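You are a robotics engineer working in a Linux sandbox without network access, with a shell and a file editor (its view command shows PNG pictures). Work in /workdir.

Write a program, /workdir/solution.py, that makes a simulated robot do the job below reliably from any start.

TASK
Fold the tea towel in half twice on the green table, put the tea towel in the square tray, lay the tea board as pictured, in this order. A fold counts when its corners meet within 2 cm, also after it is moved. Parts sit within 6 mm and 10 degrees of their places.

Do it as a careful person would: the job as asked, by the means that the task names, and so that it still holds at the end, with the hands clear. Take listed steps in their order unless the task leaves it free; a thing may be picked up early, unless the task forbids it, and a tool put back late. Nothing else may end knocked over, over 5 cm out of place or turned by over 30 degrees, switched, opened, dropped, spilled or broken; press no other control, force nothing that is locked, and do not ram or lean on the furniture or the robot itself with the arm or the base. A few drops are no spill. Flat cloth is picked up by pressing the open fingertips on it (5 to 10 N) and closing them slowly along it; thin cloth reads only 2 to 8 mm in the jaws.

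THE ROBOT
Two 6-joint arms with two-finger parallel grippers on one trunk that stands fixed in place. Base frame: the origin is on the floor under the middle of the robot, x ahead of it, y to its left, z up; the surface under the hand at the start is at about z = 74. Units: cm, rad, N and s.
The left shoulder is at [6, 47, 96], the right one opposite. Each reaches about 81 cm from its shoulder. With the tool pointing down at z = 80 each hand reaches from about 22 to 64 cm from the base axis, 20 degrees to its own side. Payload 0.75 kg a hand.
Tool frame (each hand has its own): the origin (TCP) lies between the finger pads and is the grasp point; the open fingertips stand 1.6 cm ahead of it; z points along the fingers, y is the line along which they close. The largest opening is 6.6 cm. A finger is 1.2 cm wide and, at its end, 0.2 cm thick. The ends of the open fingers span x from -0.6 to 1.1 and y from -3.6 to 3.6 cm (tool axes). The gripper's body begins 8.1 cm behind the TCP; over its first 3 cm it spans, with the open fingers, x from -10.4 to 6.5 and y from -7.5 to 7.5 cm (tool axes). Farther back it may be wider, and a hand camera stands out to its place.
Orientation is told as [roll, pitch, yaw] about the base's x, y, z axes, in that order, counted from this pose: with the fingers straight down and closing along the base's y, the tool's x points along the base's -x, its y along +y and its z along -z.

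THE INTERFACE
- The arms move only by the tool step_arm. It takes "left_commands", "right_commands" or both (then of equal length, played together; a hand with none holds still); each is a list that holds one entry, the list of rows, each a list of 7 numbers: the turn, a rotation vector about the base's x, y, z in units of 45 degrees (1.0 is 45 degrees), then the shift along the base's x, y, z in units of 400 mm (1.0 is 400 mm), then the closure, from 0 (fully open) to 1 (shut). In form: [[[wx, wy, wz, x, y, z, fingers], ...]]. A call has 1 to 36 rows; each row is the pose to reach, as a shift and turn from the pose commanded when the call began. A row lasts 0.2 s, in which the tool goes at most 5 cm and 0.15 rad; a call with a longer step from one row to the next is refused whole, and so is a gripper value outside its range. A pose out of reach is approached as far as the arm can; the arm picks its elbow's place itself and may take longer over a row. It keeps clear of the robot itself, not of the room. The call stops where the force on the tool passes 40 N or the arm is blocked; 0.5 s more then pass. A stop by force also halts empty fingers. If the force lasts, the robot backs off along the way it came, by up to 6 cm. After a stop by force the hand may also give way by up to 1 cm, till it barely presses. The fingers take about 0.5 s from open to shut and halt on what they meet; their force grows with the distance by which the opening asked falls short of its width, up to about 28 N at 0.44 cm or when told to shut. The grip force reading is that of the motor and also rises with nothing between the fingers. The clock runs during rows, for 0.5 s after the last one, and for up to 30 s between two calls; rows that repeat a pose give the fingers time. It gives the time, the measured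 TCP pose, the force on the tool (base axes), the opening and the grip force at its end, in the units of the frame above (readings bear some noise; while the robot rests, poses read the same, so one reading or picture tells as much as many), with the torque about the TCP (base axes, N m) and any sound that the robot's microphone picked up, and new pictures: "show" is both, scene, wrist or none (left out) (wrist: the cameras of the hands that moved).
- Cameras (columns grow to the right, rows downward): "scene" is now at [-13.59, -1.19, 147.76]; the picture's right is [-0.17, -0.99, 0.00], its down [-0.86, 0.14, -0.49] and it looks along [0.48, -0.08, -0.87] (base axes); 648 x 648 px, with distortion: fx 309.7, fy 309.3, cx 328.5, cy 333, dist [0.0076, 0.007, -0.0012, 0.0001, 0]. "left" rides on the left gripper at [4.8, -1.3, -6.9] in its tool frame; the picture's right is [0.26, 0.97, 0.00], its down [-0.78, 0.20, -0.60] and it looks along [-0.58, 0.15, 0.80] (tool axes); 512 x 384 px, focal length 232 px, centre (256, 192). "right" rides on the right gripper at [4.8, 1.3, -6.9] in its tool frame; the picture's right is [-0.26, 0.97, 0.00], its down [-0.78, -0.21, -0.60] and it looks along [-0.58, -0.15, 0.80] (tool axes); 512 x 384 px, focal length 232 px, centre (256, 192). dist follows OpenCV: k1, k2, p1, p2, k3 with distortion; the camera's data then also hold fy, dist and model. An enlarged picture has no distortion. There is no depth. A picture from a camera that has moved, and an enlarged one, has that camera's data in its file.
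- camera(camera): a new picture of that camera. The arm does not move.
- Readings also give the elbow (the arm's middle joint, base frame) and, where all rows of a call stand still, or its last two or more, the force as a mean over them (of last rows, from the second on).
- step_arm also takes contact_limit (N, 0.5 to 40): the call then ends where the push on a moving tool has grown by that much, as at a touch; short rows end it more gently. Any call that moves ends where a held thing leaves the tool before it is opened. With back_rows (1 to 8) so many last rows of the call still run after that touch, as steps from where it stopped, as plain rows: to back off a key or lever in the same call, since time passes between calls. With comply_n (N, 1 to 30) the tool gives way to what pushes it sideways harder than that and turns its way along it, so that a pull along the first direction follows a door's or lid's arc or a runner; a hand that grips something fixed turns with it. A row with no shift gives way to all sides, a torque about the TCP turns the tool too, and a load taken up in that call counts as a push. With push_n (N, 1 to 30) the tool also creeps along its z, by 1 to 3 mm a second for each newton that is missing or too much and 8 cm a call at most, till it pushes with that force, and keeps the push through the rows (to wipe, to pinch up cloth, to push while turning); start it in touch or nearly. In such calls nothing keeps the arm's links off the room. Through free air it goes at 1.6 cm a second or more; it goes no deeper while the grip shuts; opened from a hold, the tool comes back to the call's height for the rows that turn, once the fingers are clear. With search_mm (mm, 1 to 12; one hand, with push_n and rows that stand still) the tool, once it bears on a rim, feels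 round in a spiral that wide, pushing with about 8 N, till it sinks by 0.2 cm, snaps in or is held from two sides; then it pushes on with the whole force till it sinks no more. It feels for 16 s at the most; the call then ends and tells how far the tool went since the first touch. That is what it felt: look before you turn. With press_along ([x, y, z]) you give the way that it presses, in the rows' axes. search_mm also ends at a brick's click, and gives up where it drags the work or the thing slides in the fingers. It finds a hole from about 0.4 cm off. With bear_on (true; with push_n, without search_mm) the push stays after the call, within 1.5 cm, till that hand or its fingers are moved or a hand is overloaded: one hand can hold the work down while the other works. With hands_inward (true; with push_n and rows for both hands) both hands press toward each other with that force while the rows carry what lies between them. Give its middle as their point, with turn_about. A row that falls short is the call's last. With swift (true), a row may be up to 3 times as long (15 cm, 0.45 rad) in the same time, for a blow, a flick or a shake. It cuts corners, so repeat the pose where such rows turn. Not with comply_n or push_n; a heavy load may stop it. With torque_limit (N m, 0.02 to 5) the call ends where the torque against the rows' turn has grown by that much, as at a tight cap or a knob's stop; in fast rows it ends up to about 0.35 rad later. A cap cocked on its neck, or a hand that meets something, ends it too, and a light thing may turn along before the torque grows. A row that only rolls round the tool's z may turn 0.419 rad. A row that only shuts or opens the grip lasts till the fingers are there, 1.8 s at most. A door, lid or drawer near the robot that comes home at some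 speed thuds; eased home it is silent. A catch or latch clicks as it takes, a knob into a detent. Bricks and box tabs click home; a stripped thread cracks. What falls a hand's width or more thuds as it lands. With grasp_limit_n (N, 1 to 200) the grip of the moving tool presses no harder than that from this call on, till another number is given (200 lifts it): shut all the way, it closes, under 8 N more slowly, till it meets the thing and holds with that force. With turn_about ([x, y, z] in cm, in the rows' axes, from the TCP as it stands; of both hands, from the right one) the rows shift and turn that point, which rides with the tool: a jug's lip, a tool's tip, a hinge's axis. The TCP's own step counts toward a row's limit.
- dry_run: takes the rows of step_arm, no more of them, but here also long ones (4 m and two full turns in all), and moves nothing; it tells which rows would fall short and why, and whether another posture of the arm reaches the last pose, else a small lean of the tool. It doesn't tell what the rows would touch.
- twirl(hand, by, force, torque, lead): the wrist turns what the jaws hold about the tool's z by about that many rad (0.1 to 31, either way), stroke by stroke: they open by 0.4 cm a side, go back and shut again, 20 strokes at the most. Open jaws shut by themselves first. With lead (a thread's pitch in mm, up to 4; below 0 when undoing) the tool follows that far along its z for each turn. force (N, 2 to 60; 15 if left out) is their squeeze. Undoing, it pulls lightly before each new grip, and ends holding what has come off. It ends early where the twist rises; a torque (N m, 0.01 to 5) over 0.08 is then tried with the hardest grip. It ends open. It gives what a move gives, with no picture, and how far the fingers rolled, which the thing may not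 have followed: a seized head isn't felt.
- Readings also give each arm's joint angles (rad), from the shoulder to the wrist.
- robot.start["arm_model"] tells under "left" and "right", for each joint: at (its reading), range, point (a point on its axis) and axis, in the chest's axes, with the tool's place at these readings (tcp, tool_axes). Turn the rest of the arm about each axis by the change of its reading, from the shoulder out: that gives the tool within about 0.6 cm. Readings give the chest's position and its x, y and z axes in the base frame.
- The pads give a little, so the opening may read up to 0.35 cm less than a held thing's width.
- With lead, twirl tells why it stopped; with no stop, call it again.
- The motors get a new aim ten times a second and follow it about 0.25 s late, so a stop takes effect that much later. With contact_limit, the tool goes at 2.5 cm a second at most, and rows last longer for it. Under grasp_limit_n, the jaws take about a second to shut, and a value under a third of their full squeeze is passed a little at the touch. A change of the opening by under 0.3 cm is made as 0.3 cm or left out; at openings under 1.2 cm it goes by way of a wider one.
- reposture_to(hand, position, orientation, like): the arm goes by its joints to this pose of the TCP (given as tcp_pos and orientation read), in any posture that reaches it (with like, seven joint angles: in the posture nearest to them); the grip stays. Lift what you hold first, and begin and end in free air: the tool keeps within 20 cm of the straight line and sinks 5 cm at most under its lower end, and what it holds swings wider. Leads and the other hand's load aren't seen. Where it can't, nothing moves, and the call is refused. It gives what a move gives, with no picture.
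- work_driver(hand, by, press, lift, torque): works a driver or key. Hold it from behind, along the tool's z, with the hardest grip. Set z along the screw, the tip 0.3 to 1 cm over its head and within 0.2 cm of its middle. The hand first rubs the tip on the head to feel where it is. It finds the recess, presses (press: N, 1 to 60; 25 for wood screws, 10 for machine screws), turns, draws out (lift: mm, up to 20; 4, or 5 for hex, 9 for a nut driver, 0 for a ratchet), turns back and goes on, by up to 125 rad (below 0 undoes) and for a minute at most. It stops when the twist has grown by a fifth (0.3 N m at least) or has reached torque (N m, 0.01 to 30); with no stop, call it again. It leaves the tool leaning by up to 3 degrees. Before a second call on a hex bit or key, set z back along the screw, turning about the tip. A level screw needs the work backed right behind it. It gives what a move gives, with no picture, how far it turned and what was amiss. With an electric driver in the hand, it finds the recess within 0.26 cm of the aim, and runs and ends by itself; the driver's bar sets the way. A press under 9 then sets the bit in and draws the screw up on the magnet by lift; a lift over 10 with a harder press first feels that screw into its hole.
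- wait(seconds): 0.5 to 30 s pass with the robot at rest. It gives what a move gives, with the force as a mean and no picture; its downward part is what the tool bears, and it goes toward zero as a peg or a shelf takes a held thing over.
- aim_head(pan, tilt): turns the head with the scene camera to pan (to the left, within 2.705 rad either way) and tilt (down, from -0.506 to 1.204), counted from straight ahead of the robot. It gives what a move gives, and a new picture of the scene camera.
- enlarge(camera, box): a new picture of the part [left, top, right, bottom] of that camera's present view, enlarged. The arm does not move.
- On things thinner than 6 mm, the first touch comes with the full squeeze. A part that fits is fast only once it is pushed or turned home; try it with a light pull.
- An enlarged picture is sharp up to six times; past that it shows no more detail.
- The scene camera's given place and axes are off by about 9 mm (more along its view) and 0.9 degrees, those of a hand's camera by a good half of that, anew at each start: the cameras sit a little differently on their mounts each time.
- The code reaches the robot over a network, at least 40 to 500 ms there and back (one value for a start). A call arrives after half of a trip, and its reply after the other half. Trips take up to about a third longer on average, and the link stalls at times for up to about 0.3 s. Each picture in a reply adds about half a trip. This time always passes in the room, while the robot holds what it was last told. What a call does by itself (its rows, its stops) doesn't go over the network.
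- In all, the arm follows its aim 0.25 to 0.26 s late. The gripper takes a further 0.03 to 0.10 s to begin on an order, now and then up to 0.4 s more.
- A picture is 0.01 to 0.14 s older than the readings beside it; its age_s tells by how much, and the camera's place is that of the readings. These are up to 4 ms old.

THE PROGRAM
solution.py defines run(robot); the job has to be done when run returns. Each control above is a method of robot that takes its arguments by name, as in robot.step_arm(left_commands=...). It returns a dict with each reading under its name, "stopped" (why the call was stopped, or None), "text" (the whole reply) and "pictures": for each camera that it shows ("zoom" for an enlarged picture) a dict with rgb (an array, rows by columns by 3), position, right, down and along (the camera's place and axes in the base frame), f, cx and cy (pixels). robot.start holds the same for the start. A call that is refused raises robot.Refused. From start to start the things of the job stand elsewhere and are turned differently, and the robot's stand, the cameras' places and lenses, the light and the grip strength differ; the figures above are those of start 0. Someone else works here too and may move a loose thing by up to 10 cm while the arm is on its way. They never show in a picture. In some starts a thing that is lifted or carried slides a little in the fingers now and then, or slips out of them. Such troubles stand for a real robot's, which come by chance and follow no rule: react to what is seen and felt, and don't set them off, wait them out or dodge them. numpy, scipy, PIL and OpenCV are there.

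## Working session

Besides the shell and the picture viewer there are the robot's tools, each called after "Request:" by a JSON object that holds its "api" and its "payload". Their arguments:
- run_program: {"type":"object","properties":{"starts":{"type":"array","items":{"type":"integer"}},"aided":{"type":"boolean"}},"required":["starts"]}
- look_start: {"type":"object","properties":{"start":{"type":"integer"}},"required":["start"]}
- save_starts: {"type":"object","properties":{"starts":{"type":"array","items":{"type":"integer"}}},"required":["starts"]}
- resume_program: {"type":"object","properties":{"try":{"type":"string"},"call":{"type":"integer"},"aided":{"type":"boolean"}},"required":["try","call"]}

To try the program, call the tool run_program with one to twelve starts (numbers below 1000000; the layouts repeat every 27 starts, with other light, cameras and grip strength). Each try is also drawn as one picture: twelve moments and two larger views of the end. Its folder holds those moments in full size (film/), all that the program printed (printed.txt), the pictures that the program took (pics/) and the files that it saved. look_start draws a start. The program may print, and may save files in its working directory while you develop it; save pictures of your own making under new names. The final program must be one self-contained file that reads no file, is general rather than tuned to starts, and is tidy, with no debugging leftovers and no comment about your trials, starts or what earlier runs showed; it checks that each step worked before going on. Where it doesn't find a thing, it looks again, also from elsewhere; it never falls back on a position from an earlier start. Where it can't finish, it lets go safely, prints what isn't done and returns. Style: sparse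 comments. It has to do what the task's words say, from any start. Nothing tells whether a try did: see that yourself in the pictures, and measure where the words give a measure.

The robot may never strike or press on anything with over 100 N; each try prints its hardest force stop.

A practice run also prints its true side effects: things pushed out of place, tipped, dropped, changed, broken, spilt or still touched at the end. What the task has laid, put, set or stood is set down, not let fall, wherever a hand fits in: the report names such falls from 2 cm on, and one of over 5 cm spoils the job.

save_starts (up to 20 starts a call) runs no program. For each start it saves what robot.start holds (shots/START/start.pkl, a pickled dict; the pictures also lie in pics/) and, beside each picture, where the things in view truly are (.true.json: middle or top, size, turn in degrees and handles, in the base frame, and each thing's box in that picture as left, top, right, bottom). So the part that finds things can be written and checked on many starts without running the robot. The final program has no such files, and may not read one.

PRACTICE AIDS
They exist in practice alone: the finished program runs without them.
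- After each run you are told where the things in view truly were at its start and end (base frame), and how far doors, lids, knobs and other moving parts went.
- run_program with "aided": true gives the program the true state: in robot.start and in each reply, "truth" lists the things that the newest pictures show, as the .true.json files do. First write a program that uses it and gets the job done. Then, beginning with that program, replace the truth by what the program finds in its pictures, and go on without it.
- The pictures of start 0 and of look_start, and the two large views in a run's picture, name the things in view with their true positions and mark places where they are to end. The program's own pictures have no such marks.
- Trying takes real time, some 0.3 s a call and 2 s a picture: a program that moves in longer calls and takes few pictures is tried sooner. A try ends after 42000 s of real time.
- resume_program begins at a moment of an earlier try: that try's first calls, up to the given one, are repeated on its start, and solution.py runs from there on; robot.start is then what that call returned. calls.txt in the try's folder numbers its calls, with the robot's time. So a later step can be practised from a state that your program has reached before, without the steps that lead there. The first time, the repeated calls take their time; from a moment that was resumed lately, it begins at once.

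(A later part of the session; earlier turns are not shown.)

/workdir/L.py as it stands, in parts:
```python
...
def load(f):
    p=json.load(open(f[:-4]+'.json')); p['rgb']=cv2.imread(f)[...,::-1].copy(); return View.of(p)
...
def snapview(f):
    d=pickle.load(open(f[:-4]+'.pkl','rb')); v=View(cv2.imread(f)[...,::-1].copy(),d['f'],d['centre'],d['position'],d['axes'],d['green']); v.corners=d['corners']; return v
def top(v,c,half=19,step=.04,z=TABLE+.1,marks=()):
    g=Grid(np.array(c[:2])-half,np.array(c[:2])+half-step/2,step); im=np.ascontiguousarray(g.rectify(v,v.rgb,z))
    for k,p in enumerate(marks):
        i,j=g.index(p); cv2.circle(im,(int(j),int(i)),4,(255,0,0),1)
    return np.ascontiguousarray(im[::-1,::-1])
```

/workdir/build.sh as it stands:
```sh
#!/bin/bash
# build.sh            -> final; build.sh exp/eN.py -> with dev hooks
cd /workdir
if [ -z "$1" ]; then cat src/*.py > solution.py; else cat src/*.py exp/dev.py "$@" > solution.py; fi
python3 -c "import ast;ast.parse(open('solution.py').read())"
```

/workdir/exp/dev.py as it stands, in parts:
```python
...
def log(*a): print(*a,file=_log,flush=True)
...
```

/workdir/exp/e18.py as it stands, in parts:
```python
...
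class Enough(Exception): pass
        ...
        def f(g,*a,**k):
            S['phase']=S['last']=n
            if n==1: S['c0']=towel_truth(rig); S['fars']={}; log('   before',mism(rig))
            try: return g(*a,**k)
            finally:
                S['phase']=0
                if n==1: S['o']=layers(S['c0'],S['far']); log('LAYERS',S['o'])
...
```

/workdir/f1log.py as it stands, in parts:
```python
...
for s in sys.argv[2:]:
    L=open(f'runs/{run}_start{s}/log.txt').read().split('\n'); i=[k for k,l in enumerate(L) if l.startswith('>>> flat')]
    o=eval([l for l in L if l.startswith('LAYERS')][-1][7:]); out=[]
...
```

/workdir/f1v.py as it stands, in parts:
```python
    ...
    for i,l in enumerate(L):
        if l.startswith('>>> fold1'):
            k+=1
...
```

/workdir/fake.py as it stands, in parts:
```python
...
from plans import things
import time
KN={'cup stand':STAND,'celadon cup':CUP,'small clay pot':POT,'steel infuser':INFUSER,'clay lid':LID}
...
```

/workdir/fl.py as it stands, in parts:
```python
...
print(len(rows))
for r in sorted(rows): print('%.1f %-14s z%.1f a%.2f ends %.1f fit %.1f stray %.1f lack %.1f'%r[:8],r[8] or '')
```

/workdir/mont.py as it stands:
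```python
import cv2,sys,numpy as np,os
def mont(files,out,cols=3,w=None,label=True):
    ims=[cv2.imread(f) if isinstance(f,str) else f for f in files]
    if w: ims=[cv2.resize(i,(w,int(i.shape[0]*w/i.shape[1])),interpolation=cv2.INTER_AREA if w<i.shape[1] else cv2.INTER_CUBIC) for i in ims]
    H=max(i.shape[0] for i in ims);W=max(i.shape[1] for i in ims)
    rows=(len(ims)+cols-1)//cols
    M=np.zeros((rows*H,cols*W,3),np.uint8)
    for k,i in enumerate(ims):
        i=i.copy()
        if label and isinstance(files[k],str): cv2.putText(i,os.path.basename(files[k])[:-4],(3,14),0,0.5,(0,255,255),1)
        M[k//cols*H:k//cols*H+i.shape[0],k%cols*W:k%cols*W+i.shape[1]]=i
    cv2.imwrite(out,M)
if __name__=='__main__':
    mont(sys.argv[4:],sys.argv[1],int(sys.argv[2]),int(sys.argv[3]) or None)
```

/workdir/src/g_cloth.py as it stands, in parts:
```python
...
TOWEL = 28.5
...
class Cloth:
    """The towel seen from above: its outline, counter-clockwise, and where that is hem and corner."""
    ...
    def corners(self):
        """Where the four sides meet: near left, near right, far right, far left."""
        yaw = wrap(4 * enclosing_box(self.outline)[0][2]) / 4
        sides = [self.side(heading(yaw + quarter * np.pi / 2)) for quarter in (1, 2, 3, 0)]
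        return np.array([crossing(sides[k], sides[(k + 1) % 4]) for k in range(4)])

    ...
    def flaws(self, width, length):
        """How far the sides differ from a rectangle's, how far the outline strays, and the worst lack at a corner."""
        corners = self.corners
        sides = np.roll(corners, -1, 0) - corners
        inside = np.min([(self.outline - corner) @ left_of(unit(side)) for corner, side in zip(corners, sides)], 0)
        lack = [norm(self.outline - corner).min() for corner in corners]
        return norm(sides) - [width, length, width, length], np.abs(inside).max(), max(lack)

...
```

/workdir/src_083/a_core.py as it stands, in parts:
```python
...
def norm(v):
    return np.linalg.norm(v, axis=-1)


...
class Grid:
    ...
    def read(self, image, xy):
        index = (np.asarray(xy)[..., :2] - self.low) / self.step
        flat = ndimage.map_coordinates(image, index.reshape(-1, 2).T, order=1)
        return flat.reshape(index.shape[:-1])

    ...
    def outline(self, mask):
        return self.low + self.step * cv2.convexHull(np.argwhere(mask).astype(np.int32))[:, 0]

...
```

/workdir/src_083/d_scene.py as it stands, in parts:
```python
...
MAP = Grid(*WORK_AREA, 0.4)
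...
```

```bash
cd /workdir; ./build.sh; cat L.py; sed -i 's/elif n==.basket.: S.tray=pl$/elif n=="basket": S.tray=pl+eval(os.environ.get("TRAY","[0,0,0]"))/; s/^import time$/import time,os/' fake.py; time TRAY="[0,4,0]" python3 all27.py 1 5 18 23 24 11 16 22
```

```text
import glob,json,pickle,os
exec(''.join(open(f).read() for f in sorted(glob.glob('/workdir/src/*.py'))))
np.set_printoptions(linewidth=200,suppress=True,precision=2)
def load(f):
    p=json.load(open(f[:-4]+'.json')); p['rgb']=cv2.imread(f)[...,::-1].copy(); return View.of(p)
def save(f,rgb): cv2.imwrite(f,np.ascontiguousarray(rgb[...,::-1]))
def asview(d): return View(d['rgb'],d['f'],d['centre'],d['position'],d['axes'])
def rig_of(d):
    c=pickle.load(open(d+'/calib.pkl','rb')); r=Rig.__new__(Rig); r.errors=c['errors']; r.head_errors=c['head']; r.mount=c['mount']; r.green={k:load(d+f'/pics/000_{k}.png').table_colour() for k in ('scene','left','right')}; return r,c
def snapview(f):
    d=pickle.load(open(f[:-4]+'.pkl','rb')); v=View(cv2.imread(f)[...,::-1].copy(),d['f'],d['centre'],d['position'],d['axes'],d['green']); v.corners=d['corners']; return v
def top(v,c,half=19,step=.04,z=TABLE+.1,marks=()):
    g=Grid(np.array(c[:2])-half,np.array(c[:2])+half-step/2,step); im=np.ascontiguousarray(g.rectify(v,v.rgb,z))
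    for k,p in enumerate(marks):
        i,j=g.index(p); cv2.circle(im,(int(j),int(i)),4,(255,0,0),1)
    return np.ascontiguousarray(im[::-1,::-1])
 1 pl[44. -8.] strip[41.65 -4.75] turn 2.2 [2. 2. 3. 2.]  sq[-6. -3.] take 0.7/4.1 p0.7 carry 0.2 [ 0.06  0.   18.  ] halve 4.3 (array([0., 0., 0.]), (0.15, 0.2)) moves 4  t4,4,5 | there 2.2 shift False cup:l0 sqshift True [np.float64(0.8), np.float64(0.6)] flat True
 5 pl[ 44.  -12.8] strip[40.4  -7.05] turn 1.1 [2. 1. 2. 2.]  sq[-6.  0.] take 0.7/6.2 p0.7 carry 0.3 [ 0.06  0.   18.  ] halve 5.9 (array([ 6.  , -1.5 , -0.25]), (0.15, 0.6)) moves 4  t4,4,4 | there inf shift True [np.float64(0.4), np.float64(0.2)] sqshift True [np.float64(0.8), np.float64(0.5)] flat True
18 pl[ 44.  -12.4] strip[41.65 -5.4 ] turn 2.3 [2. 3. 3. 2.]  sq[-6. -3.] take 0.7/7.8 p0.7 carry 0.4 [-0.06  0.   18.  ] halve 5.6 (array([ 4.5 , -1.5 , -0.25]), (0.15, 0.6)) moves 5  t4,4,4 | there inf shift True [np.float64(0.4), np.float64(0.2)] sqshift True [np.float64(0.8), np.float64(0.6)] flat True
23 pl[ 44.  -19.6] strip[ 40.4 -12.6] turn 3.6 [4. 4. 4. 3.]  sq[-9.  0.] take 0.7/inf p0.75 carry 0.4 [ 0.18  0.   18.  ] halve 7.3 (array([ 4.5, -4.5, -0.5]), (0.15, 0.2)) moves 4  t4,4,3 | there inf shift True [np.float64(0.5), np.float64(0.0)] sqshift False [np.float64(0.5), np.float64(0.0)] flat True
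24 pl[ 44.  -13.6] strip[40.4  -7.85] turn 1.2 [2. 1. 2. 2.]  sq[-6.  0.] take 0.7/7.4 p0.7 carry 0.3 [ 0.06  0.   18.  ] halve 6.0 (array([ 6.  , -1.5 , -0.25]), (0.15, 0.6)) moves 6  t4,5,4 | there inf shift True [np.float64(0.4), np.float64(0.2)] sqshift True [np.float64(0.7), np.float64(0.7)] flat True
11 pl[44.  -4.4] strip[41.65 -6.15] turn 1.1 [2. 1. 1. 1.]  sq[-3.  0.] take 0.7/1.4 p0.7 carry 0.3 [-0.06  0.   18.  ] halve 3.6 (array([0., 0., 0.]), (0.15, 0.2)) moves 5  t3,4,6 | there 1.1 shift False ser:r20 sqshift True [np.float64(0.7), np.float64(0.7)] flat True
16 pl[44.  -5.6] strip[41.65 -7.35] turn 1.2 [2. 1. 2. 1.]  sq[-3.  0.] take 0.8/1.7 p0.7 carry 0.3 [-0.06  0.   18.  ] halve 3.7 (array([0., 0., 0.]), (0.15, 0.2)) moves 5  t3,4,7 | there 1.2 shift False cup:l10 sqshift True [np.float64(0.8), np.float64(0.5)] flat True
22 pl[44.  -7.2] strip[41.65 -3.95] turn 0.8 [1. 2. 2. 1.]  sq[-3.  0.] take 0.6/0.8 p0.75 carry 1.7 [ 0.3 -0.3 18. ] halve 3.5 (array([0., 0., 0.]), (0.15, 0.2)) moves 3  t3,3,4 | there 0.8 shift False cup:l20 sqshift True [np.float64(0.7), np.float64(0.7)] flat True
real	0m52.286s
user	1m39.193s
sys	0m0.402s
```

```bash
cd /workdir; for r in 080 083; do for d in runs/${r}_start*; do n=${d##*start}; echo "== $r $n L$((n%27)): $(grep '>>>' $d/log.txt | sed 's/>>> //; s/ A(.*//; s/ T-A.*//' | tr '\n' '|' | cut -c1-420)"; done; done
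```

```text
== 080 100 L19: flat after 8 t 407.1|fold1 stage 1 0.7|fold2 stage 2 1.6|tray stage 3 2.3|
== 080 101 L20: flat after 6 t 412.1|fold1 stage 1 3.0|fold2 stage 2 3.8|tray stage 0 2.9|enough|
== 080 104 L23: enough|
== 080 105 L24: flat after 4 t 332.8|fold1 stage 1 2.6|fold2 stage 1 2.5|jaws [0.79]|fold2 stage 0 1.4|enough|
== 080 106 L25: flat after 4 t 279.1|fold1 stage 1 0.6|fold2 stage 2 1.6|tray stage 3 1.4|
== 080 107 L26: flat after 4 t 292.2|fold1 stage 1 0.8|fold2 stage 2 1.4|tray stage 0 2.0|enough|
== 080 81 L0: flat after 8 t 384.7|fold1 stage 1 0.8|fold2 stage 2 1.3|tray stage 0 3.5|enough|
== 080 82 L1: flat after 4 t 281.4|fold1 stage 1 0.5|fold2 stage 1 0.4|fold2 stage 2 1.0|tray stage 2 1.0|tray stage 3 0.7|
== 080 84 L3: flat after 4 t 322.3|fold1 stage 1 0.7|fold2 stage 2 1.3|tray stage 0 1.2|enough|
== 080 86 L5: flat after 4 t 251.8|fold1 stage 1 1.1|fold2 stage 1 1.1|fold2 stage 2 1.6|tray stage 2 1.4|tray stage 3 1.4|
== 080 98 L17: enough|
== 080 99 L18: flat after 3 t 299.4|fold1 stage 1 0.5|fold2 stage 1 0.5|fold2 stage 2 1.3|tray stage 2 1.4|tray stage 0 7.4|enough|
== 083 54 L0: flat after 5 t 334.6|fold1 stage 1 0.5|fold2 stage 2 1.3|tray stage 3 0.8|FORCED redo|flat after 10 t 1074.4|fold1 stage 1 0.6|fold2 stage 2 1.1|tray stage 0 1.9|enough|
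== 083 55 L1: flat after 4 t 245.1|fold1 stage 1 1.3|fold2 stage 1 1.4|jaws [0.17]|fold2 stage 1 1.6|jaws [0.0]|fold2 stage 1 1.6|jaws [0.14]|fold2 stage 0 1.3|enough|
== 083 59 L5: flat after 4 t 257.8|fold1 stage 1 1.4|fold2 stage 1 1.4|fold2 stage 0 1.9|flat after 6 t 618.0|fold1 stage 0 3.1|enough|
== 083 61 L7: flat after 4 t 249.7|fold1 stage 1 0.6|fold2 stage 2 1.9|tray stage 0 4.9|flat after 17 t 986.8|fold1 stage 0 4.7|enough|
== 083 70 L16: flat after 35 t 1194.0|fold1 stage 1 1.3|FORCED redo|enough|
== 083 71 L17: flat after 7 t 361.6|fold1 stage 1 1.1|jaws [0.13]|fold2 stage 1 0.9|jaws [0.18]|fold2 stage 1 0.9|fold2 stage 2 2.8|tray stage 0 2.5|flat after 6 t 890.4|fold1 stage 0 3.2|enough|
== 083 72 L18: flat after 3 t 245.3|fold1 stage 1 2.3|fold2 stage 1 2.1|jaws [0.0]|fold2 stage 1 1.9|jaws [0.16]|fold2 stage 1 2.1|jaws [0.16]|fold2 stage 1 2.3|fold2 stage 0 8.9|enough|
== 083 73 L19: flat after 9 t 403.5|fold1 stage 1 0.9|fold2 stage 0 2.0|flat after 14 t 1074.6|fold1 stage 0 3.0|enough|
== 083 74 L20: flat after 5 t 316.9|fold1 stage 1 0.9|fold2 stage 2 15.3|tray stage 0 22.1|flat after 10 t 841.5|fold1 stage 1 1.7|fold2 stage 0 1.9|enough|
== 083 76 L22: flat after 4 t 210.0|fold1 stage 1 1.7|jaws [0.17]|fold2 stage 1 1.2|jaws [0.17]|fold2 stage 1 0.7|jaws [0.17]|fold2 stage 0 0.5|enough|
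== 083 77 L23: trouble the towel could not be spread|
== 083 78 L24: flat after 12 t 457.4|fold1 stage 1 1.4|fold2 stage 0 1.4|flat after 13 t 923.8|fold1 stage 1 1.9|fold2 stage 0 2.0|enough|
```

```bash
cd /workdir; ls runs/083_start55 | head -30; cat shots/0/pics/000_scene.true.json | python3 -c "
import json,sys
d=json.load(sys.stdin)
for t in (d if isinstance(d,list) else d.get('things',d)):
    if t['name'] in ('basket','tea towel','bamboo tea board','green table'): print(t)
"; grep -il "basket" runs/*/printed.txt runs/*/report* 2>/dev/null | head
```

```text
calib.pkl
calls.txt
film
film.png
log.txt
pics
printed.txt
s090.pkl
s090.png
s103.pkl
s103.png
s126.pkl
s126.png
s139.pkl
s139.png
s152.pkl
s152.png
s165.pkl
s165.png
s182.pkl
s182.png
s195.pkl
s195.png
s203_rise.pkl
s203_rise.png
s204_riseL.pkl
s204_riseL.png
s205_riseR.pkl
s205_riseR.png
s216_in.pkl
{'name': 'tea towel', 'centre': [51.6, -11.9, 75.8], 'corners': [[42.4, -7.1, 74.1], [45.0, -16.1, 77.6], [60.3, -21.6, 74.9], [60.4, -1.5, 74.1]], 'top_z': 79.7, 'own_corners': [[45.7, -4.6, 74.1], [46.5, -14.3, 74.1], [60.8, -20.5, 74.1], [60.4, -1.5, 74.1]], 'lies_open': 0.34, 'box': [299, 236, 361, 293]}
{'name': 'green table', 'top': [58.8, 15.0, 74.0], 'size': [139.0, 67.0], 'yaw': 90.0}
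{'name': 'basket', 'top': [58.9, 24.0, 74.5], 'size': [20.5, 20.5], 'yaw': -91.0}
{'name': 'bamboo tea board', 'centre': [44.6, -37.8, 75.1], 'size': [20.0, 30.0, 2.2], 'yaw': -85.0, 'tilt': 0, 'foot_top_z': [74.0, 76.2], 'box': [377, 230, 479, 322]}
runs/004_start0/printed.txt
runs/005_start1/printed.txt
```

```bash
cd /workdir; ls runs | sed 's/_start.*//' | uniq -c | tail -14 | tr '\n' ' '; ls -d runs/08[1-7]*; for s in 080_start81 080_start99 080_start100 080_start107 080_start106 080_start84 080_start82 080_start86 083_start54 083_start61 083_start71; do echo "== $s"; grep -E "@ t(took|land)|>>> (fold2|tray)|carrying|jaws \[" runs/$s/log.txt | grep -v SNAP | grep -A6 -B1 carrying | grep -v '^--' | cut -c1-210 | tail -12; done
```

```text
      1 074      12 075       1 076       1 077      12 078      12 079      12 080       1 081       1 082      12 083       1 084       1 085       1 086       1 087 runs/081_start99
runs/082_start99
runs/083_start54
runs/083_start55
runs/083_start59
runs/083_start61
runs/083_start70
runs/083_start71
runs/083_start72
runs/083_start73
runs/083_start74
runs/083_start76
runs/083_start77
runs/083_start78
runs/084_start76
runs/085_start55
runs/086_start76
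runs/087_start55
== 080_start81
>>> fold2 stage 2 1.3 A(0.2,-0.6,z0.7) T(0.3,-0.2,z0.4) U(-0.3,0.5,z0.2) B(-0.1,0.2,z0.1) top 1.9
   carrying 1.2 0.65 -1.5 [ 0.42  0.   18.  ]
   jaws [0.41]
   @ ttook jaws 0.41 tips [50.6  2.1  1.1] A(55.5,4.6,z3.0) T(55.6,5.0,z2.6) U(54.3,5.4,z3.0) B(53.8,5.2,z0.1)
   @ tland jaws 0.41 tips [58.1 28.   1.9] A(61.4,32.2,z3.7) T(61.5,32.7,z3.2) U(59.8,32.4,z3.8) B(59.6,32.0,z0.6)
>>> tray stage 0 3.5 A(0.7,0.7,z1.4) T(0.7,0.7,z0.9) U(-0.4,0.8,z0.1) B(-0.9,-2.3,z0.6) top 5.0
== 080_start99
>>> tray stage 2 1.4 A(0.0,-0.4,z0.8) T(0.3,-0.6,z0.5) U(-0.1,0.7,z0.2) B(-0.4,0.4,z0.1) top 2.1
   carrying 0.6 0.7 -1.6 [ 0.06  0.   18.  ]
   jaws [0.44]
   @ ttook jaws 0.44 tips [41.2 -6.3  1. ] A(47.0,-4.7,z3.3) T(47.3,-4.9,z3.0) U(46.2,-4.0,z3.6) B(45.1,-3.8,z1.7)
   @ tland jaws 0.44 tips [59.2 16.8  1.7] A(65.0,18.5,z4.2) T(65.3,18.5,z3.5) U(63.8,19.6,z4.3) B(63.0,19.4,z2.7)
>>> tray stage 0 7.4 A(1.8,0.8,z2.2) T(0.1,1.7,z1.6) U(-1.2,2.3,z0.1) B(-0.7,-4.7,z2.6) top 6.0
== 080_start100
>>> fold2 stage 2 1.6 A(-0.2,-0.7,z0.7) T(0.1,-0.7,z0.4) U(0.1,0.8,z0.3) B(-0.1,0.5,z0.1) top 1.6
   carrying 1.3 0.7 -1.47 [ 0.66  0.   18.  ]
   jaws [0.39]
   @ ttook jaws 0.39 tips [51.6 -4.   1. ] A(55.8,-2.2,z3.8) T(55.9,-1.5,z2.7) U(55.2,-0.2,z2.5) B(54.7,-0.5,z0.1)
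   @ tland jaws 0.39 tips [56.1 26.4  1.7] A(58.4,30.6,z4.4) T(57.8,31.2,z3.5) U(56.5,31.8,z3.5) B(56.4,31.3,z0.6)
>>> tray stage 3 2.3 A(0.3,-0.7,z2.4) T(0.3,-0.4,z1.3) U(-0.3,0.7,z0.7) B(-0.3,0.4,z0.6) top 3.2
== 080_start107
>>> fold2 stage 2 1.4 A(-0.2,-0.6,z1.3) T(0.4,0.1,z0.7) U(-0.2,0.5,z0.4) B(-0.1,0.2,z0.1) top 2.8
   carrying 1.6 0.75 -1.62 [ 1.02  0.   18.  ]
   jaws [0.49]
   @ ttook jaws 0.49 tips [51.5  3.4  0.8] A(56.1,5.3,z3.5) T(56.6,6.1,z2.6) U(55.8,6.4,z2.0) B(54.9,6.0,z1.6)
   @ tland jaws 0.39 tips [58.7 38.5  2. ] A(59.9,43.5,z5.1) T(59.4,44.3,z4.5) U(58.8,43.8,z4.6) B(58.5,42.8,z4.2)
>>> tray stage 0 2.0 A(0.1,-0.4,z2.2) T(0.4,-0.4,z2.2) U(-0.0,0.4,z1.0) B(-0.5,0.4,z0.6) top 2.8
== 080_start106
>>> fold2 stage 2 1.6 A(0.1,-0.9,z0.7) T(0.2,-0.2,z0.4) U(-0.2,0.7,z0.2) B(-0.0,0.5,z0.1) top 1.8
   carrying 0.3 0.7 -1.54 [-0.3  0.  18. ]
   jaws [0.37]
   @ ttook jaws 0.37 tips [49.6 -2.7  1. ] A(54.9,-1.1,z3.0) T(54.8,-0.4,z2.2) U(53.7,0.3,z1.7) B(52.7,0.0,z0.1)
   @ tland jaws 0.37 tips [58.4 27.   2. ] A(63.9,26.8,z4.0) T(64.1,27.3,z3.5) U(63.4,28.1,z3.4) B(62.2,28.5,z1.0)
>>> tray stage 3 1.4 A(0.4,-0.3,z1.3) T(0.6,-0.2,z1.1) U(-0.4,0.3,z0.6) B(-0.7,0.2,z0.6) top 2.9
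== 080_start84
>>> fold2 stage 2 1.3 A(-0.1,-0.6,z0.7) T(-0.1,-0.1,z0.5) U(0.0,0.6,z0.3) B(0.1,0.1,z0.1) top 2.8
   carrying 1.3 0.75 -1.57 [ 1.62  0.   18.  ]
   jaws [0.46]
   @ ttook jaws 0.46 tips [50.4  3.3  0.5] A(55.2,5.5,z2.2) T(55.7,5.4,z1.9) U(53.8,6.3,z0.1) B(53.5,5.9,z0.2)
   @ tland jaws 0.38 tips [63.1 33.3  1.8] A(60.7,39.1,z3.6) T(60.6,39.5,z3.2) U(59.8,36.0,z0.9) B(60.1,36.5,z0.7)
>>> tray stage 0 1.2 A(0.1,-0.5,z1.1) T(0.3,-0.5,z0.9) U(-0.0,0.6,z0.8) B(-0.4,0.3,z0.6) top 3.3
== 080_start82
>>> tray stage 2 1.0 A(-0.5,-0.0,z0.8) T(0.1,0.1,z0.5) U(0.1,0.1,z0.2) B(0.2,-0.1,z0.1) top 1.5
   carrying 0.3 0.7 -1.58 [ 0.06  0.   18.  ]
   jaws [0.46]
   @ ttook jaws 0.46 tips [42.  -5.8  0.9] A(47.6,-2.9,z3.1) T(47.8,-2.7,z2.4) U(47.6,-2.6,z2.2) B(46.9,-2.9,z2.0)
   @ tland jaws 0.46 tips [57.4 20.8  1.7] A(62.7,23.7,z4.3) T(62.8,24.3,z3.0) U(62.6,24.2,z2.9) B(61.9,23.9,z2.6)
>>> tray stage 3 0.7 A(-0.1,0.2,z1.2) T(0.3,0.1,z0.9) U(0.1,-0.1,z0.7) B(-0.3,-0.2,z0.6) top 3.1
== 080_start86
>>> tray stage 2 1.4 A(0.1,-0.6,z0.6) T(0.5,-0.4,z0.4) U(-0.2,0.6,z0.2) B(-0.5,0.6,z0.1) top 1.6
   carrying 0.5 0.75 -1.56 [ 0.06  0.   18.  ]
   jaws [0.47]
   @ ttook jaws 0.47 tips [41.8 -4.6  0.9] A(47.4,-2.2,z2.6) T(47.6,-1.7,z2.0) U(46.2,-1.7,z0.3) B(45.5,-1.6,z0.1)
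   @ tland jaws 0.47 tips [60.  17.3  1.9] A(65.6,19.6,z4.1) T(65.8,20.2,z3.3) U(64.5,20.2,z1.7) B(63.8,20.2,z1.1)
>>> tray stage 3 1.4 A(0.3,-0.3,z1.1) T(0.6,-0.1,z0.8) U(-0.2,0.3,z0.6) B(-0.7,0.1,z0.6) top 3.0
== 083_start54
   jaws [0.35]
   @ ttook jaws 0.35 tips [50.3  1.6  0.9] A(55.4,4.6,z3.5) T(55.8,4.7,z2.2) U(55.2,4.9,z1.1) B(54.1,4.5,z0.1)
   @ tland jaws 0.35 tips [58.6 27.2  1.9] A(62.2,31.8,z4.7) T(62.1,32.3,z3.0) U(61.4,32.1,z1.8) B(60.7,31.4,z0.6)
>>> tray stage 3 0.8 A(-0.2,0.3,z1.2) T(0.2,-0.1,z0.9) U(0.1,-0.0,z0.7) B(-0.0,-0.2,z0.6) top 2.9
   jaws [0.24]
   jaws [0.24]
>>> fold2 stage 2 1.1 A(-0.3,0.1,z0.9) T(-0.4,0.2,z0.3) U(0.4,-0.2,z0.3) B(0.4,-0.1,z0.1) top 2.0
   carrying 1.0 0.7 -1.5 [ 1.5  0.  18. ]
   jaws [0.37]
   @ ttook jaws 0.37 tips [49.6  1.7  1.1] A(54.6,4.8,z3.8) T(54.0,5.5,z2.5) U(54.6,5.0,z1.9) B(53.1,4.7,z1.7)
   @ tland jaws 0.37 tips [62.3 23.4  7.5] A(59.2,28.8,z10.0) T(58.7,28.3,z8.7) U(58.6,28.2,z7.3) B(59.0,25.1,z4.9)
>>> tray stage 0 1.9 A(-0.5,0.8,z1.0) T(-0.4,0.6,z0.6) U(0.8,-0.5,z0.7) B(0.2,-0.8,z0.6) top 5.2
== 083_start61
>>> fold2 stage 2 1.9 A(-0.6,0.5,z0.9) T(-0.5,0.5,z0.5) U(0.5,-0.3,z0.2) B(0.8,-0.5,z0.1) top 1.9
   carrying 0.1 0.65 -1.61 [ 0.06  0.   18.  ]
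   jaws [0.51]
   @ ttook jaws 0.51 tips [50.2  4.   0.5] A(55.2,6.5,z3.9) T(54.6,6.8,z3.7) U(56.3,6.2,z1.5) B(54.8,6.0,z0.1)
   @ tland jaws 0.44 tips [53.9 29.6  1.9] A(58.9,32.4,z5.2) T(58.3,32.6,z5.1) U(59.9,32.3,z3.2) B(56.9,28.8,z0.6)
>>> tray stage 0 4.9 A(0.2,1.5,z1.0) T(-0.2,1.5,z0.6) U(1.5,0.2,z0.6) B(-1.5,-3.1,z0.6) top 2.7
== 083_start71
>>> fold2 stage 2 2.8 A(-0.4,-0.8,z2.5) T(0.0,0.0,z1.9) U(0.0,0.5,z0.2) B(0.4,0.3,z0.1) top 2.5
   carrying 0.3 0.65 -1.41 [-0.06  0.   18.  ]
   jaws [0.46]
   @ ttook jaws 0.46 tips [51.  -0.2  1.2] A(56.6,1.2,z4.2) T(56.2,3.5,z2.6) U(54.6,3.1,z0.1) B(55.1,3.1,z0.1)
   @ tland jaws 0.46 tips [60.5 24.6  2. ] A(66.3,24.9,z5.2) T(66.5,27.2,z4.4) U(64.6,27.4,z0.9) B(65.1,27.4,z0.8)
>>> tray stage 0 2.5 A(0.6,-0.6,z2.7) T(0.4,0.4,z1.5) U(-0.6,0.2,z0.7) B(-0.4,0.0,z0.6) top 3.8
```

```bash
cd /workdir; cat tl.py; diff <(sed -n '/into the tray/,/all in turn/p' src_080/h_folder.py) <(sed -n '/into the tray/,/all in turn/p' src/h_folder.py); diff <(sed -n '/def withdraw/,/def fit_turn/p' src_080/h_folder.py) <(sed -n '/def withdraw/,/def fit_turn/p' src/h_folder.py); grep -E '>>>|@ t' runs/081_start99/log.txt runs/082_start99/log.txt | cut -c1-220; ls runs/080_start81 | tail -30 | tr '\n' ' '
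```

```text
import sys,glob,cv2,numpy as np,os
from mont import mont
run=sys.argv[1]; tags=sys.argv[2].split(','); ims=[]
for s in sys.argv[3:]:
    d=f'runs/{run}_start{s}'; fs=sorted(glob.glob(d+'/s[0-9]*.png'),key=lambda f:int(os.path.basename(f)[1:].split('_')[0].split('.')[0]))
    for t in tags:
        nxt=t.endswith('+'); t0=t.rstrip('+'); k=[i for i,f in enumerate(fs) if f.endswith('_'+t0+'.png')]
        if not k or k[-1]+nxt>=len(fs): ims.append(np.zeros((10,10,3),np.uint8)+0); ims[-1]=cv2.resize(ims[-1],(W,W)); continue
        im=cv2.imread(fs[k[-1]+nxt]); W=int(os.environ.get('W',330))
        if t0[-1] in 'LR': im=np.uint8(255*(im[::-1,::-1]/255)**.5)
        im=cv2.resize(im,(W,W*im.shape[0]//im.shape[1]),interpolation=cv2.INTER_AREA); cv2.putText(im,s+' '+t,(5,16),0,.55,(0,255,255),2); ims.append(im)
mont(ims,'pics/a.png',int(os.environ.get('C',len(tags))))
10c10
<         end = self.scene.tray[:2] - rz(spin)[:2, :2] @ (middle - start)
---
>         end = self.scene.tray[:2] - rz(spin)[:2, :2] @ (middle - start) + rz(grip.yaw + spin)[:2, :2] @ [1.7, -0.6]
20c20
<         scoops = ((5 * skew, self.scoop("left", Grip(xy, angle_of(across) + skew), [-1.5, 2.4])) for skew in (0.0, 0.15, 0.3))
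---
>         scoops = ((5 * skew, self.scoop("left", Grip(xy, angle_of(across) + skew), [OUTSIDE, TRAY_DEPTH])) for skew in (0.0, 0.15, 0.3))
30c30
<         for spin, aside, stroke in product(np.arange(-0.3, 1.8, 0.12), (0.0, -0.3, 0.3), (18, 15, 12)):
---
>         for spin, aside, stroke in product(np.arange(-0.3, 1.1, 0.12), (0.0, -0.3, 0.3), (18, 15, 12)):
32c32
<             lift, lay = self.carrying(grip, grip.inside("left", V["depth2"]), *way)
---
>             lift, lay = self.carrying(grip, grip.inside("left", TRAY_DEPTH), *way)
37c37
<     def to_tray(self, cloth, tolerance):
---
>     def to_tray(self, cloth, attempt):
42c42
<         if cost > self.plan_taking(folded(self.square, TOWEL / 2))[0] + tolerance and self.shift(corners, self.square) or not helper:
---
>         if cost > self.plan_taking(folded(self.square, TOWEL / 2))[0] + 2 * attempt and self.shift(corners, self.square) or not helper:
47c47
<         arch = self.gather({"right": helper}, V["narrow2"])
---
>         arch = self.gather({"right": helper}, 4.6)
52c52
<         inside = self.enter(arches, V["depth2"])
---
>         inside = self.enter(arches, TRAY_DEPTH)
54c54
<         start = inside and self.clamp(arches, V["depth2"], 4)
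---
>         start = inside and self.clamp(arches, TRAY_DEPTH, 0.325)
60c60
<         return self.withdraw(["left"], 0.7)
---
>         return self.withdraw(["left"], SCOOP_JAWS, TRAY_FLOOR + 0.5)
1,5c1,10
<     def withdraw(self, hands, slope):
<         """Draw the fingers back out from under the cloth."""
<         rig = self.rig
<         rig.move({hand: [(rig.position(hand) + 0.4 * UP, None, 1.4)] for hand in hands}, rows=2)
<         rig.move({hand: [(rig.position(hand) + 4 * at(-unit(rig.axes(hand)[:2, 2]), slope), None, None)] for hand in hands}, rows=5)
---
>     def withdraw(self, hands, width, lowest):
>         """Raise the upper fingers, let the lower ones sink toward a height, and draw both back out of the cloth."""
>         rig, ways = self.rig, {}
>         for hand in hands:
>             position, axes = rig.pose(hand)
>             sink = np.clip(position[2] + TIP * axes[2, 2] - lowest, 0, 0.8)
>             opened = position + (width - rig.opening(hand)) / 2 * np.sign(axes[2, 1]) * axes[:, 1] - sink * UP
>             ways[hand] = [(opened + at(-back * unit(axes[:2, 2]), rise), axes, width) for back, rise in ((0, 0), (2, 0.3), (4, 1.8))]
>         rig.move({hand: way[:1] for hand, way in ways.items()}, rows=4)
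>         rig.move({hand: way[1:] for hand, way in ways.items()}, rows=3)
w0532_observe.jpg w0532_observe.pkl w0534_observe.jpg w0534_observe.pkl w0540_observe.jpg w0540_observe.pkl w0542_observe.jpg w0542_observe.pkl w0548_observe.jpg w0548_observe.pkl w0550_observe.jpg w0550_observe.pkl w0556_observe.jpg w0556_observe.pkl w0562_in_hand.jpg w0562_in_hand.pkl w0568_observe.jpg w0568_observe.pkl w0576_observe.jpg w0576_observe.pkl w0582_in_hand.jpg w0582_in_hand.pkl w0590_observe.jpg w0590_observe.pkl w0596_observe.jpg w0596_observe.pkl w0602_in_hand.jpg w0602_in_hand.pkl w0608_observe.jpg w0608_observe.pkl 
```

```bash
cd /workdir; cat spv.py; python3 spv.py 083 70:0:24; grep -vE "SNAP|STATE|observe|in_hand|   area" runs/083_start70/log.txt | cut -c1-150 | sed -n 1,200p | grep -E "^#|zone" | grep -vE "take|carry|unpinch|lies_flat|smooth  . -> False" | cut -c1-110 | head -70
```

```text
# spv.py RUN start[:from[:to]]... : every survey picture with what was done next
from L import *
import sys,re
from mont import mont
run=sys.argv[1]; ims=[]; W=int(os.environ.get('W',195)); H=float(os.environ.get('H',23)); C=int(os.environ.get('C',8))
for a in sys.argv[2:]:
    s,lo,hi=(a.split(':')+['0','9999'])[:3] if a.count(':')!=1 else a.split(':')+['9999']
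    d=f'runs/{run}_start{s}'; L=open(d+'/log.txt').read().split('\n')
    snaps=[(i,int(l[1:].split()[0])) for i,l in enumerate(L) if re.match(r'#\d+ t=\S+ rt=\d+ SNAP \[',l)]
    for (i,n),(j,_) in zip(snaps,snaps[1:]+[(len(L),0)]):
        if not int(lo)<=n<=int(hi): continue
        T='\n'.join(L[i:j]); acts=[]
        for key,tag in ((' fetch  -> True','fetch'),(' unpinch ','two'),(' spread_by_one','one'),(' retrieve ','retr'),(' put_down','PUT'),('pinch False','MISS'),(' swivel .*True','swiv'),(' comb .*True','comb'),(' rub .*True','rub'),(' smooth .*True','sm'),(' fold_once','F1'),(' take_end','F2'),(' to_tray','tray')):
            if re.search(key,T): acts.append(tag)
        if 'slide' in T and not acts: acts.append('slide')
        if 'sm' in acts: acts[acts.index('sm')]='sm'+''.join(re.findall(r"\('(l|r)",T.split('slide')[1].split('\n')[0]))
        f=d+'/s%03d.png'%n; v=snapview(f); c=pickle.load(open(f[:-4]+'.pkl','rb'))['middle']
        im=cv2.resize(top(v,c,H,H/W,marks=v.corners),(W,W),interpolation=cv2.INTER_AREA); cv2.putText(im,f'{s}:{n} %.0f,%.0f'%tuple(c[:2]),(3,13),0,.42,(255,255,0),1); cv2.putText(im,' '.join(acts),(3,W-5),0,.45,(255,255,0),1); ims.append(im[...,::-1].copy())
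    if os.environ.get('ROW'):
        while len(ims)%C: ims.append(0*ims[0])
mont(ims,'pics/a.png',C)
zone [44.  -9.2] [40.85 -5.95] [44.97 -5.95]
#24-37 t=75.0 rt=218 set_aside cup[ 35.12 -22.4   74.  ]y0.00p0.94 . -> True
#41-54 t=103.0 rt=299 set_aside infuser[ 43.92 -25.96  74.  ]y0.00p0.91 . -> True
#58-70 t=128.3 rt=369 set_aside cup stand[36.88 12.12 74.  ]y0.00p0.94 . -> True
#74-87 t=155.1 rt=446 set_aside lid[ 54.96 -27.    74.  ]y0.00p0.79 . -> True
#91-105 t=187.5 rt=547 set_aside cup[39.56 -2.84 74.  ]y0.00p0.91 . -> True
#111-118 t=213.5 rt=671 fetch  -> True
#129 t=234.7 pinch True [('left', array([32.3 ,  0.75]), -54, 22, 'tip-aim', array([-0.1 ,  0.12,  0.21]), 0.1
#131-134 t=245.4 rt=881 stretch  -> 23.90
#151 t=285.2 pinch True [('left', array([33.7,  0.1]), 358, 12, 'tip-aim', array([0.46, 0.1 , 0.15]), 0.27), (
#153-157 t=298.2 rt=1231 stretch  -> 20.05
#168-175 t=341.2 rt=1457 smooth  {} -> True
#181-181 t=347.4 rt=1473 smooth  {frozenset({0, 3}): np.float64(7.411540814195938)} -> False
#181-188 t=365.3 rt=1546 rub  2 -> True
#194-201 t=387.3 rt=1627 smooth  {frozenset({0, 3}): np.float64(7.411540814195938), 2: 0} -> True
#207-214 t=408.8 rt=1695 smooth  {frozenset({0, 3}): np.float64(7.411540814195938), 2: 0, fro -> True
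#220-220 t=415.0 rt=1712 smooth  {frozenset({0, 3}): np.float64(7.411540814195938), 2: 0, fro -> False
#220-227 t=434.7 rt=1792 swivel  -1 -> True
#220-253 t=482.6 rt=2002 comb  -> True
#259-259 t=488.9 rt=2025 smooth  {'comb': 0} -> False
#264 t=505.2 pinch True [('left', array([53.66, -1.67]), -203, -30, 'tip-aim', array([-0.08,  0.28,  0.41]), 0
#282 t=557.2 pinch True [('left', array([38.16, -1.15]), -86, 22, 'tip-aim', array([0.06, 0.15, 0.23]), 0.42),
#296-303 t=606.5 rt=3015 smooth  {} -> True
#309-316 t=628.5 rt=3070 smooth  {frozenset({0, 3}): np.float64(5.110212896052406)} -> True
#322-322 t=634.5 rt=3082 smooth  {frozenset({0, 3}): np.float64(5.110212896052406), frozenset -> False
#322-329 t=652.9 rt=3136 rub  1 -> True
#335-342 t=675.4 rt=3193 smooth  {frozenset({0, 3}): np.float64(5.110212896052406), frozenset -> True
#348-348 t=681.6 rt=3207 smooth  {frozenset({0, 3}): np.float64(5.110212896052406), frozenset -> False
#348-368 t=722.0 rt=3325 comb  -> True
#374-374 t=728.1 rt=3340 smooth  {'comb': 0} -> False
#379 t=744.6 pinch True [('left', array([53.85,  0.74]), -201, -22, 'tip-aim', array([0.26, 0.12, 0.32]), 0.19
#392-399 t=794.5 rt=3647 smooth  {} -> True
#405-412 t=817.3 rt=3728 smooth  {frozenset({0, 3}): np.float64(4.921779125818578)} -> True
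#418-425 t=840.1 rt=3803 smooth  {frozenset({0, 3}): np.float64(4.000447510335732)} -> True
#431-431 t=846.5 rt=3819 smooth  {frozenset({0, 3}): np.float64(4.000447510335732), frozenset -> False
#431-431 t=846.5 rt=3819 comb  -> False
#441 t=869.9 pinch True [('left', array([36.61, -3.43]), -74, 12, 'tip-aim', array([-0.51, -0.24,  0.16]), 0.2
#454-461 t=917.2 rt=4239 smooth  {} -> True
#467-474 t=940.2 rt=4332 smooth  {frozenset({0, 3}): np.float64(5.631133573776893)} -> True
#480-487 t=962.1 rt=4429 smooth  {frozenset({0, 3}): np.float64(3.220507139951181)} -> True
#493-500 t=985.9 rt=4524 smooth  {frozenset({0, 3}): np.float64(3.220507139951181), frozenset -> True
#506-506 t=992.2 rt=4544 smooth  {frozenset({0, 3}): np.float64(3.220507139951181), frozenset -> False
#506-506 t=992.2 rt=4544 comb  -> False
#511 t=1008.1 pinch True [('left', array([47.12,  1.85]), 284, 30, 'tip-aim', array([ 0.18, -0.13,  0.25]), 0.
#524-531 t=1054.1 rt=4849 smooth  {} -> True
#537-544 t=1076.3 rt=4915 smooth  {frozenset({0, 3}): np.float64(4.469498856832399)} -> True
#550-550 t=1082.6 rt=4933 smooth  {frozenset({0, 3}): np.float64(2.0361552601908564)} -> False
#550-557 t=1100.2 rt=5014 rub  0 -> True
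#563-570 t=1120.8 rt=5085 smooth  {frozenset({0, 3}): np.float64(2.0361552601908564), 0: 0} -> True
#576-583 t=1142.5 rt=5149 smooth  {frozenset({0, 3}): np.float64(2.0361552601908564), 0: 0, fr -> True
#589-589 t=1148.8 rt=5163 smooth  {frozenset({0, 3}): np.float64(2.0361552601908564), 0: 0, fr -> False
#589-609 t=1187.6 rt=5285 comb  -> True
#615-615 t=1194.0 rt=5299 iron  (0,2) 0.90 0.40 -> 
#615-628 t=1215.5 rt=5366 iron  (3,1) -1.00 1.00 -> 
#633 t=1239.2 pinch True [('left', array([45.19,  6.55]), -96, 12, 'tip-aim', array([-0.19,  0.25,  0.14]), 0.
#628-639 t=1260.6 rt=5627 fold_once  -> None
#651-658 t=1288.2 rt=5725 fetch  -> TrueTraceback (most recent call last):
  File "/workdir/spv.py", line 21, in <module>
    mont(ims,'pics/a.png',C)
    ~~~~^^^^^^^^^^^^^^^^^^^^
  File "/workdir/mont.py", line 5, in mont
    H=max(i.shape[0] for i in ims);W=max(i.shape[1] for i in ims)
ValueError: max() iterable argument is empty
```

View /workdir/pics/a.png

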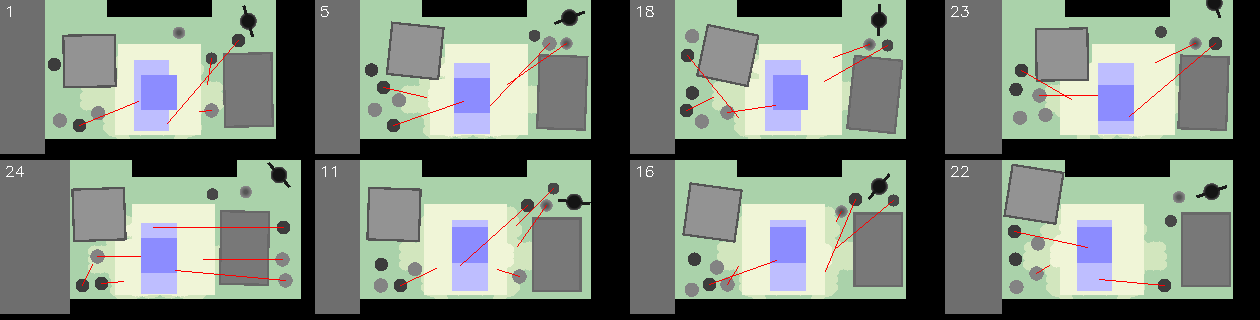

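```bash
cd /workdir; W=180 C=9 python3 spv.py 083 70:100:630
```

```text
(no output)
```

View /workdir/pics/a.png

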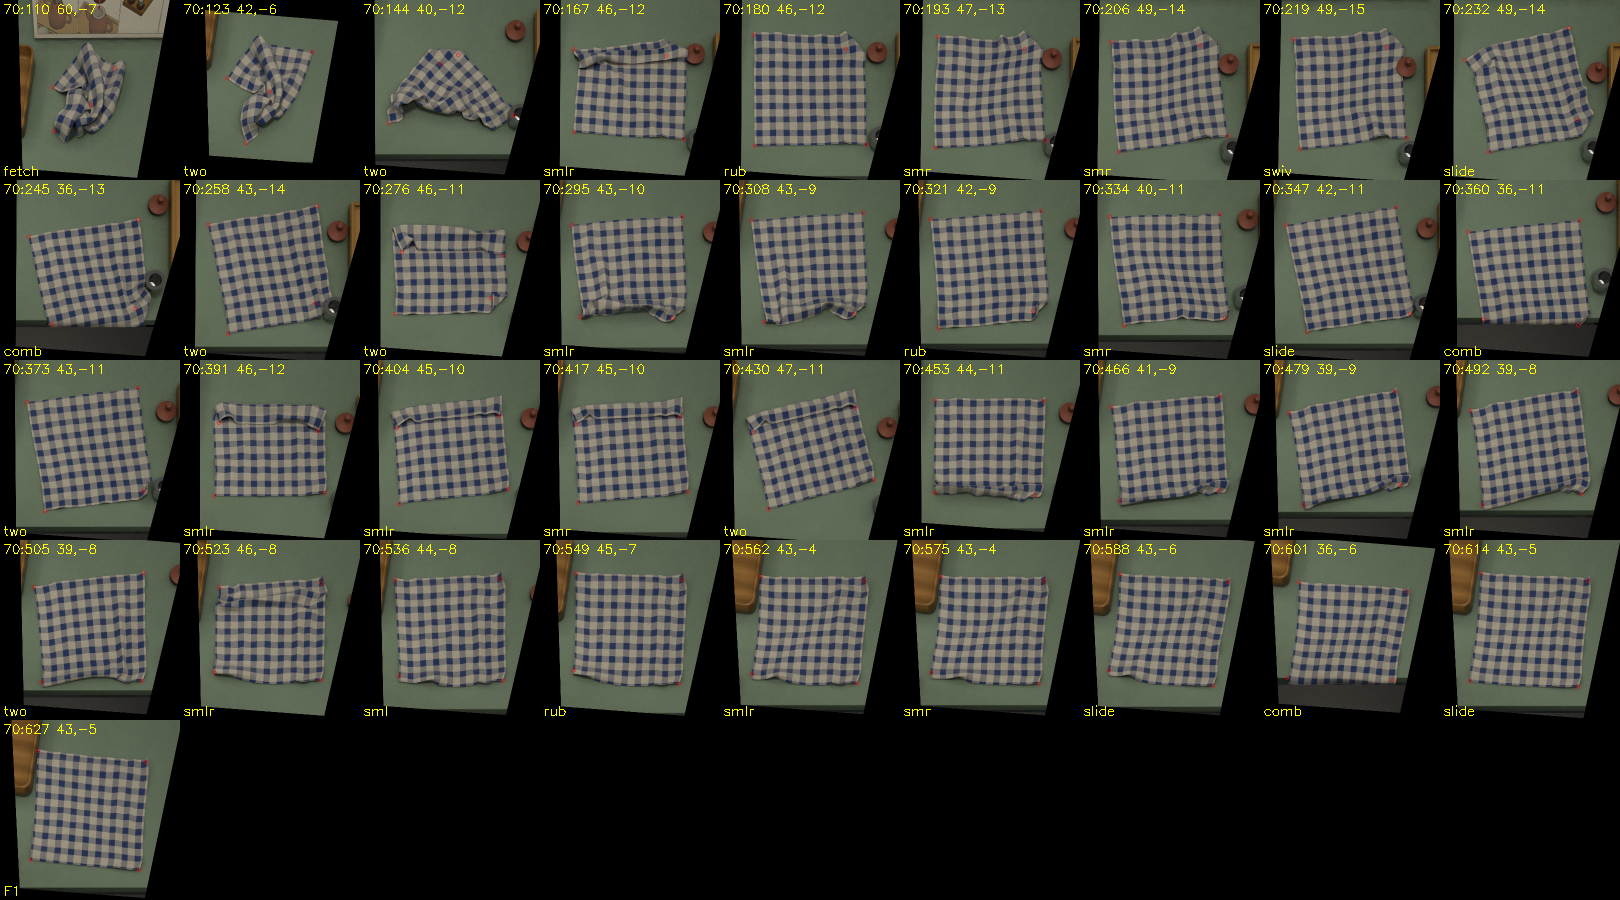

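```bash
cd /workdir; cat > d26.py <<'E'
# d26.py RUN start:k ... : the look accepted as flat and the one before the k-th first fold
from L import *
import sys,re
from mont import mont
def cloth_of(f):
    v=snapview(f); d=pickle.load(open(f[:-4]+'.pkl','rb'))
    g=np.unpackbits(d['ground'])[:MAP.shape[0]*MAP.shape[1]].reshape(MAP.shape)>0; o=np.unpackbits(d['others'])[:v.rgb.shape[0]*v.rgb.shape[1]].reshape(v.rgb.shape[:2])>0
    return v,Cloth(v,d['middle'],d['floor'],o,g)
if __name__=='__main__':
  ims=[]
  for a in sys.argv[1:]:
    run,s,k=a.split(':'); d=f'runs/{run}_start{s}'; L=open(d+'/log.txt').read().split('\n')
    snaps=[(i,int(l[1:].split()[0])) for i,l in enumerate(L) if re.match(r'#\d+ t=\S+ rt=\d+ SNAP \[',l)]
    fl=[i for i,l in enumerate(L) if l.startswith('>>> flat')][int(k)]; res=[l for l in L[fl:] if l.startswith('>>> fold1')]
    n=[n for i,n in snaps if i<fl][-1]; v,cl=cloth_of(d+'/s%03d.png'%n)
    _,stray,lack=cl.flaws(TOWEL,TOWEL); slack=TOWEL-sum(norm(p-np.roll(p,1,0)) for p in (cl.ends,cl.corners))/2
    idx,_,match=map(np.array,zip(*cl.tips)); m=[match[np.argmin(norm(cl.outline[idx]-e))] for e in cl.ends]
    err=[norm(v.corners[:,:2]-c).min() for c in cl.corners]
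    print(a,n,'slack',slack.round(1),'stray %.1f lack %.1f'%(stray,lack),'match',np.round(m,2),'true off',np.round(err,1),cl.ears,res and res[0][4:22])
    im=cv2.resize(top(v,cl.middle,19,.06,marks=v.corners),(380,380),interpolation=cv2.INTER_AREA); cv2.putText(im,a,(3,13),0,.5,(255,255,0),1); ims.append(im[...,::-1].copy())
  mont(ims,'pics/a.png',4)
E
python3 d26.py 083:59:1 083:61:1 083:71:1 083:73:1 083:74:1 083:78:1 083:72:0 080:101:0 080:105:0 083:76:0 083:54:1 083:78:0
```

```text
083:59:1 365 slack [0.5 1.1 0.4 0.7] stray 1.4 lack 2.0 match [0.92 0.94 0.94 0.98] true off [3.  0.4 0.7 0.2] [] fold1 stage 0 3.1 
083:61:1 578 slack [0.3 2.4 1.  0.4] stray 1.4 lack 2.0 match [0.66 0.91 0.91 0.81] true off [3.4 0.  0.2 0.2] [0] fold1 stage 0 4.7 
083:71:1 535 slack [0.4 0.9 0.6 0.2] stray 0.9 lack 0.6 match [0.97 0.89 0.88 0.92] true off [0.4 0.1 0.5 0.6] [] fold1 stage 0 3.2 
083:73:1 554 slack [1.1 0.8 0.4 1.8] stray 0.9 lack 1.3 match [0.9  0.93 0.96 0.88] true off [0.2 0.3 0.  2.8] [] fold1 stage 0 3.0 
083:74:1 449 slack [0.5 1.4 0.4 0.4] stray 0.6 lack 0.7 match [0.41 0.97 0.94 0.94] true off [1.2 0.6 0.5 0.5] [] fold1 stage 1 1.7 
083:78:1 558 slack [0.5 0.7 1.4 1. ] stray 0.7 lack 0.9 match [0.91 0.95 0.77 0.91] true off [0.5 0.4 0.9 2.4] [] fold1 stage 1 1.9 
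083:72:0 143 slack [0.5 0.3 1.3 0.5] stray 0.5 lack 0.5 match [0.94 0.96 0.84 0.93] true off [0.3 0.2 0.8 0.8] [] fold1 stage 1 2.3 
080:101:0 202 slack [1.6 0.4 0.5 0.2] stray 0.8 lack 1.2 match [0.93 0.93 0.94 0.87] true off [0.5 1.2 0.1 0.4] [] fold1 stage 1 3.0 
080:105:0 211 slack [1.1 0.7 0.6 0.4] stray 0.6 lack 0.6 match [0.93 0.97 0.97 0.95] true off [0.6 0.4 0.6 1.4] [] fold1 stage 1 2.6 
083:76:0 131 slack [1.  0.4 0.7 0.5] stray 0.5 lack 0.6 match [0.95 0.96 0.97 0.96] true off [0.5 0.1 0.7 0.4] [] fold1 stage 1 1.7 
083:54:1 503 slack [1.  1.6 0.8 0.2] stray 1.1 lack 0.7 match [0.94 0.93 0.96 0.96] true off [0.3 1.2 0.6 0.2] [] fold1 stage 1 0.6 
083:78:0 300 slack [-0.   0.6  0.4  0. ] stray 0.4 lack 0.3 match [0.98 0.94 0.96 0.95] true off [0.5 0.5 0.4 0.8] [] fold1 stage 1 1.4 
```

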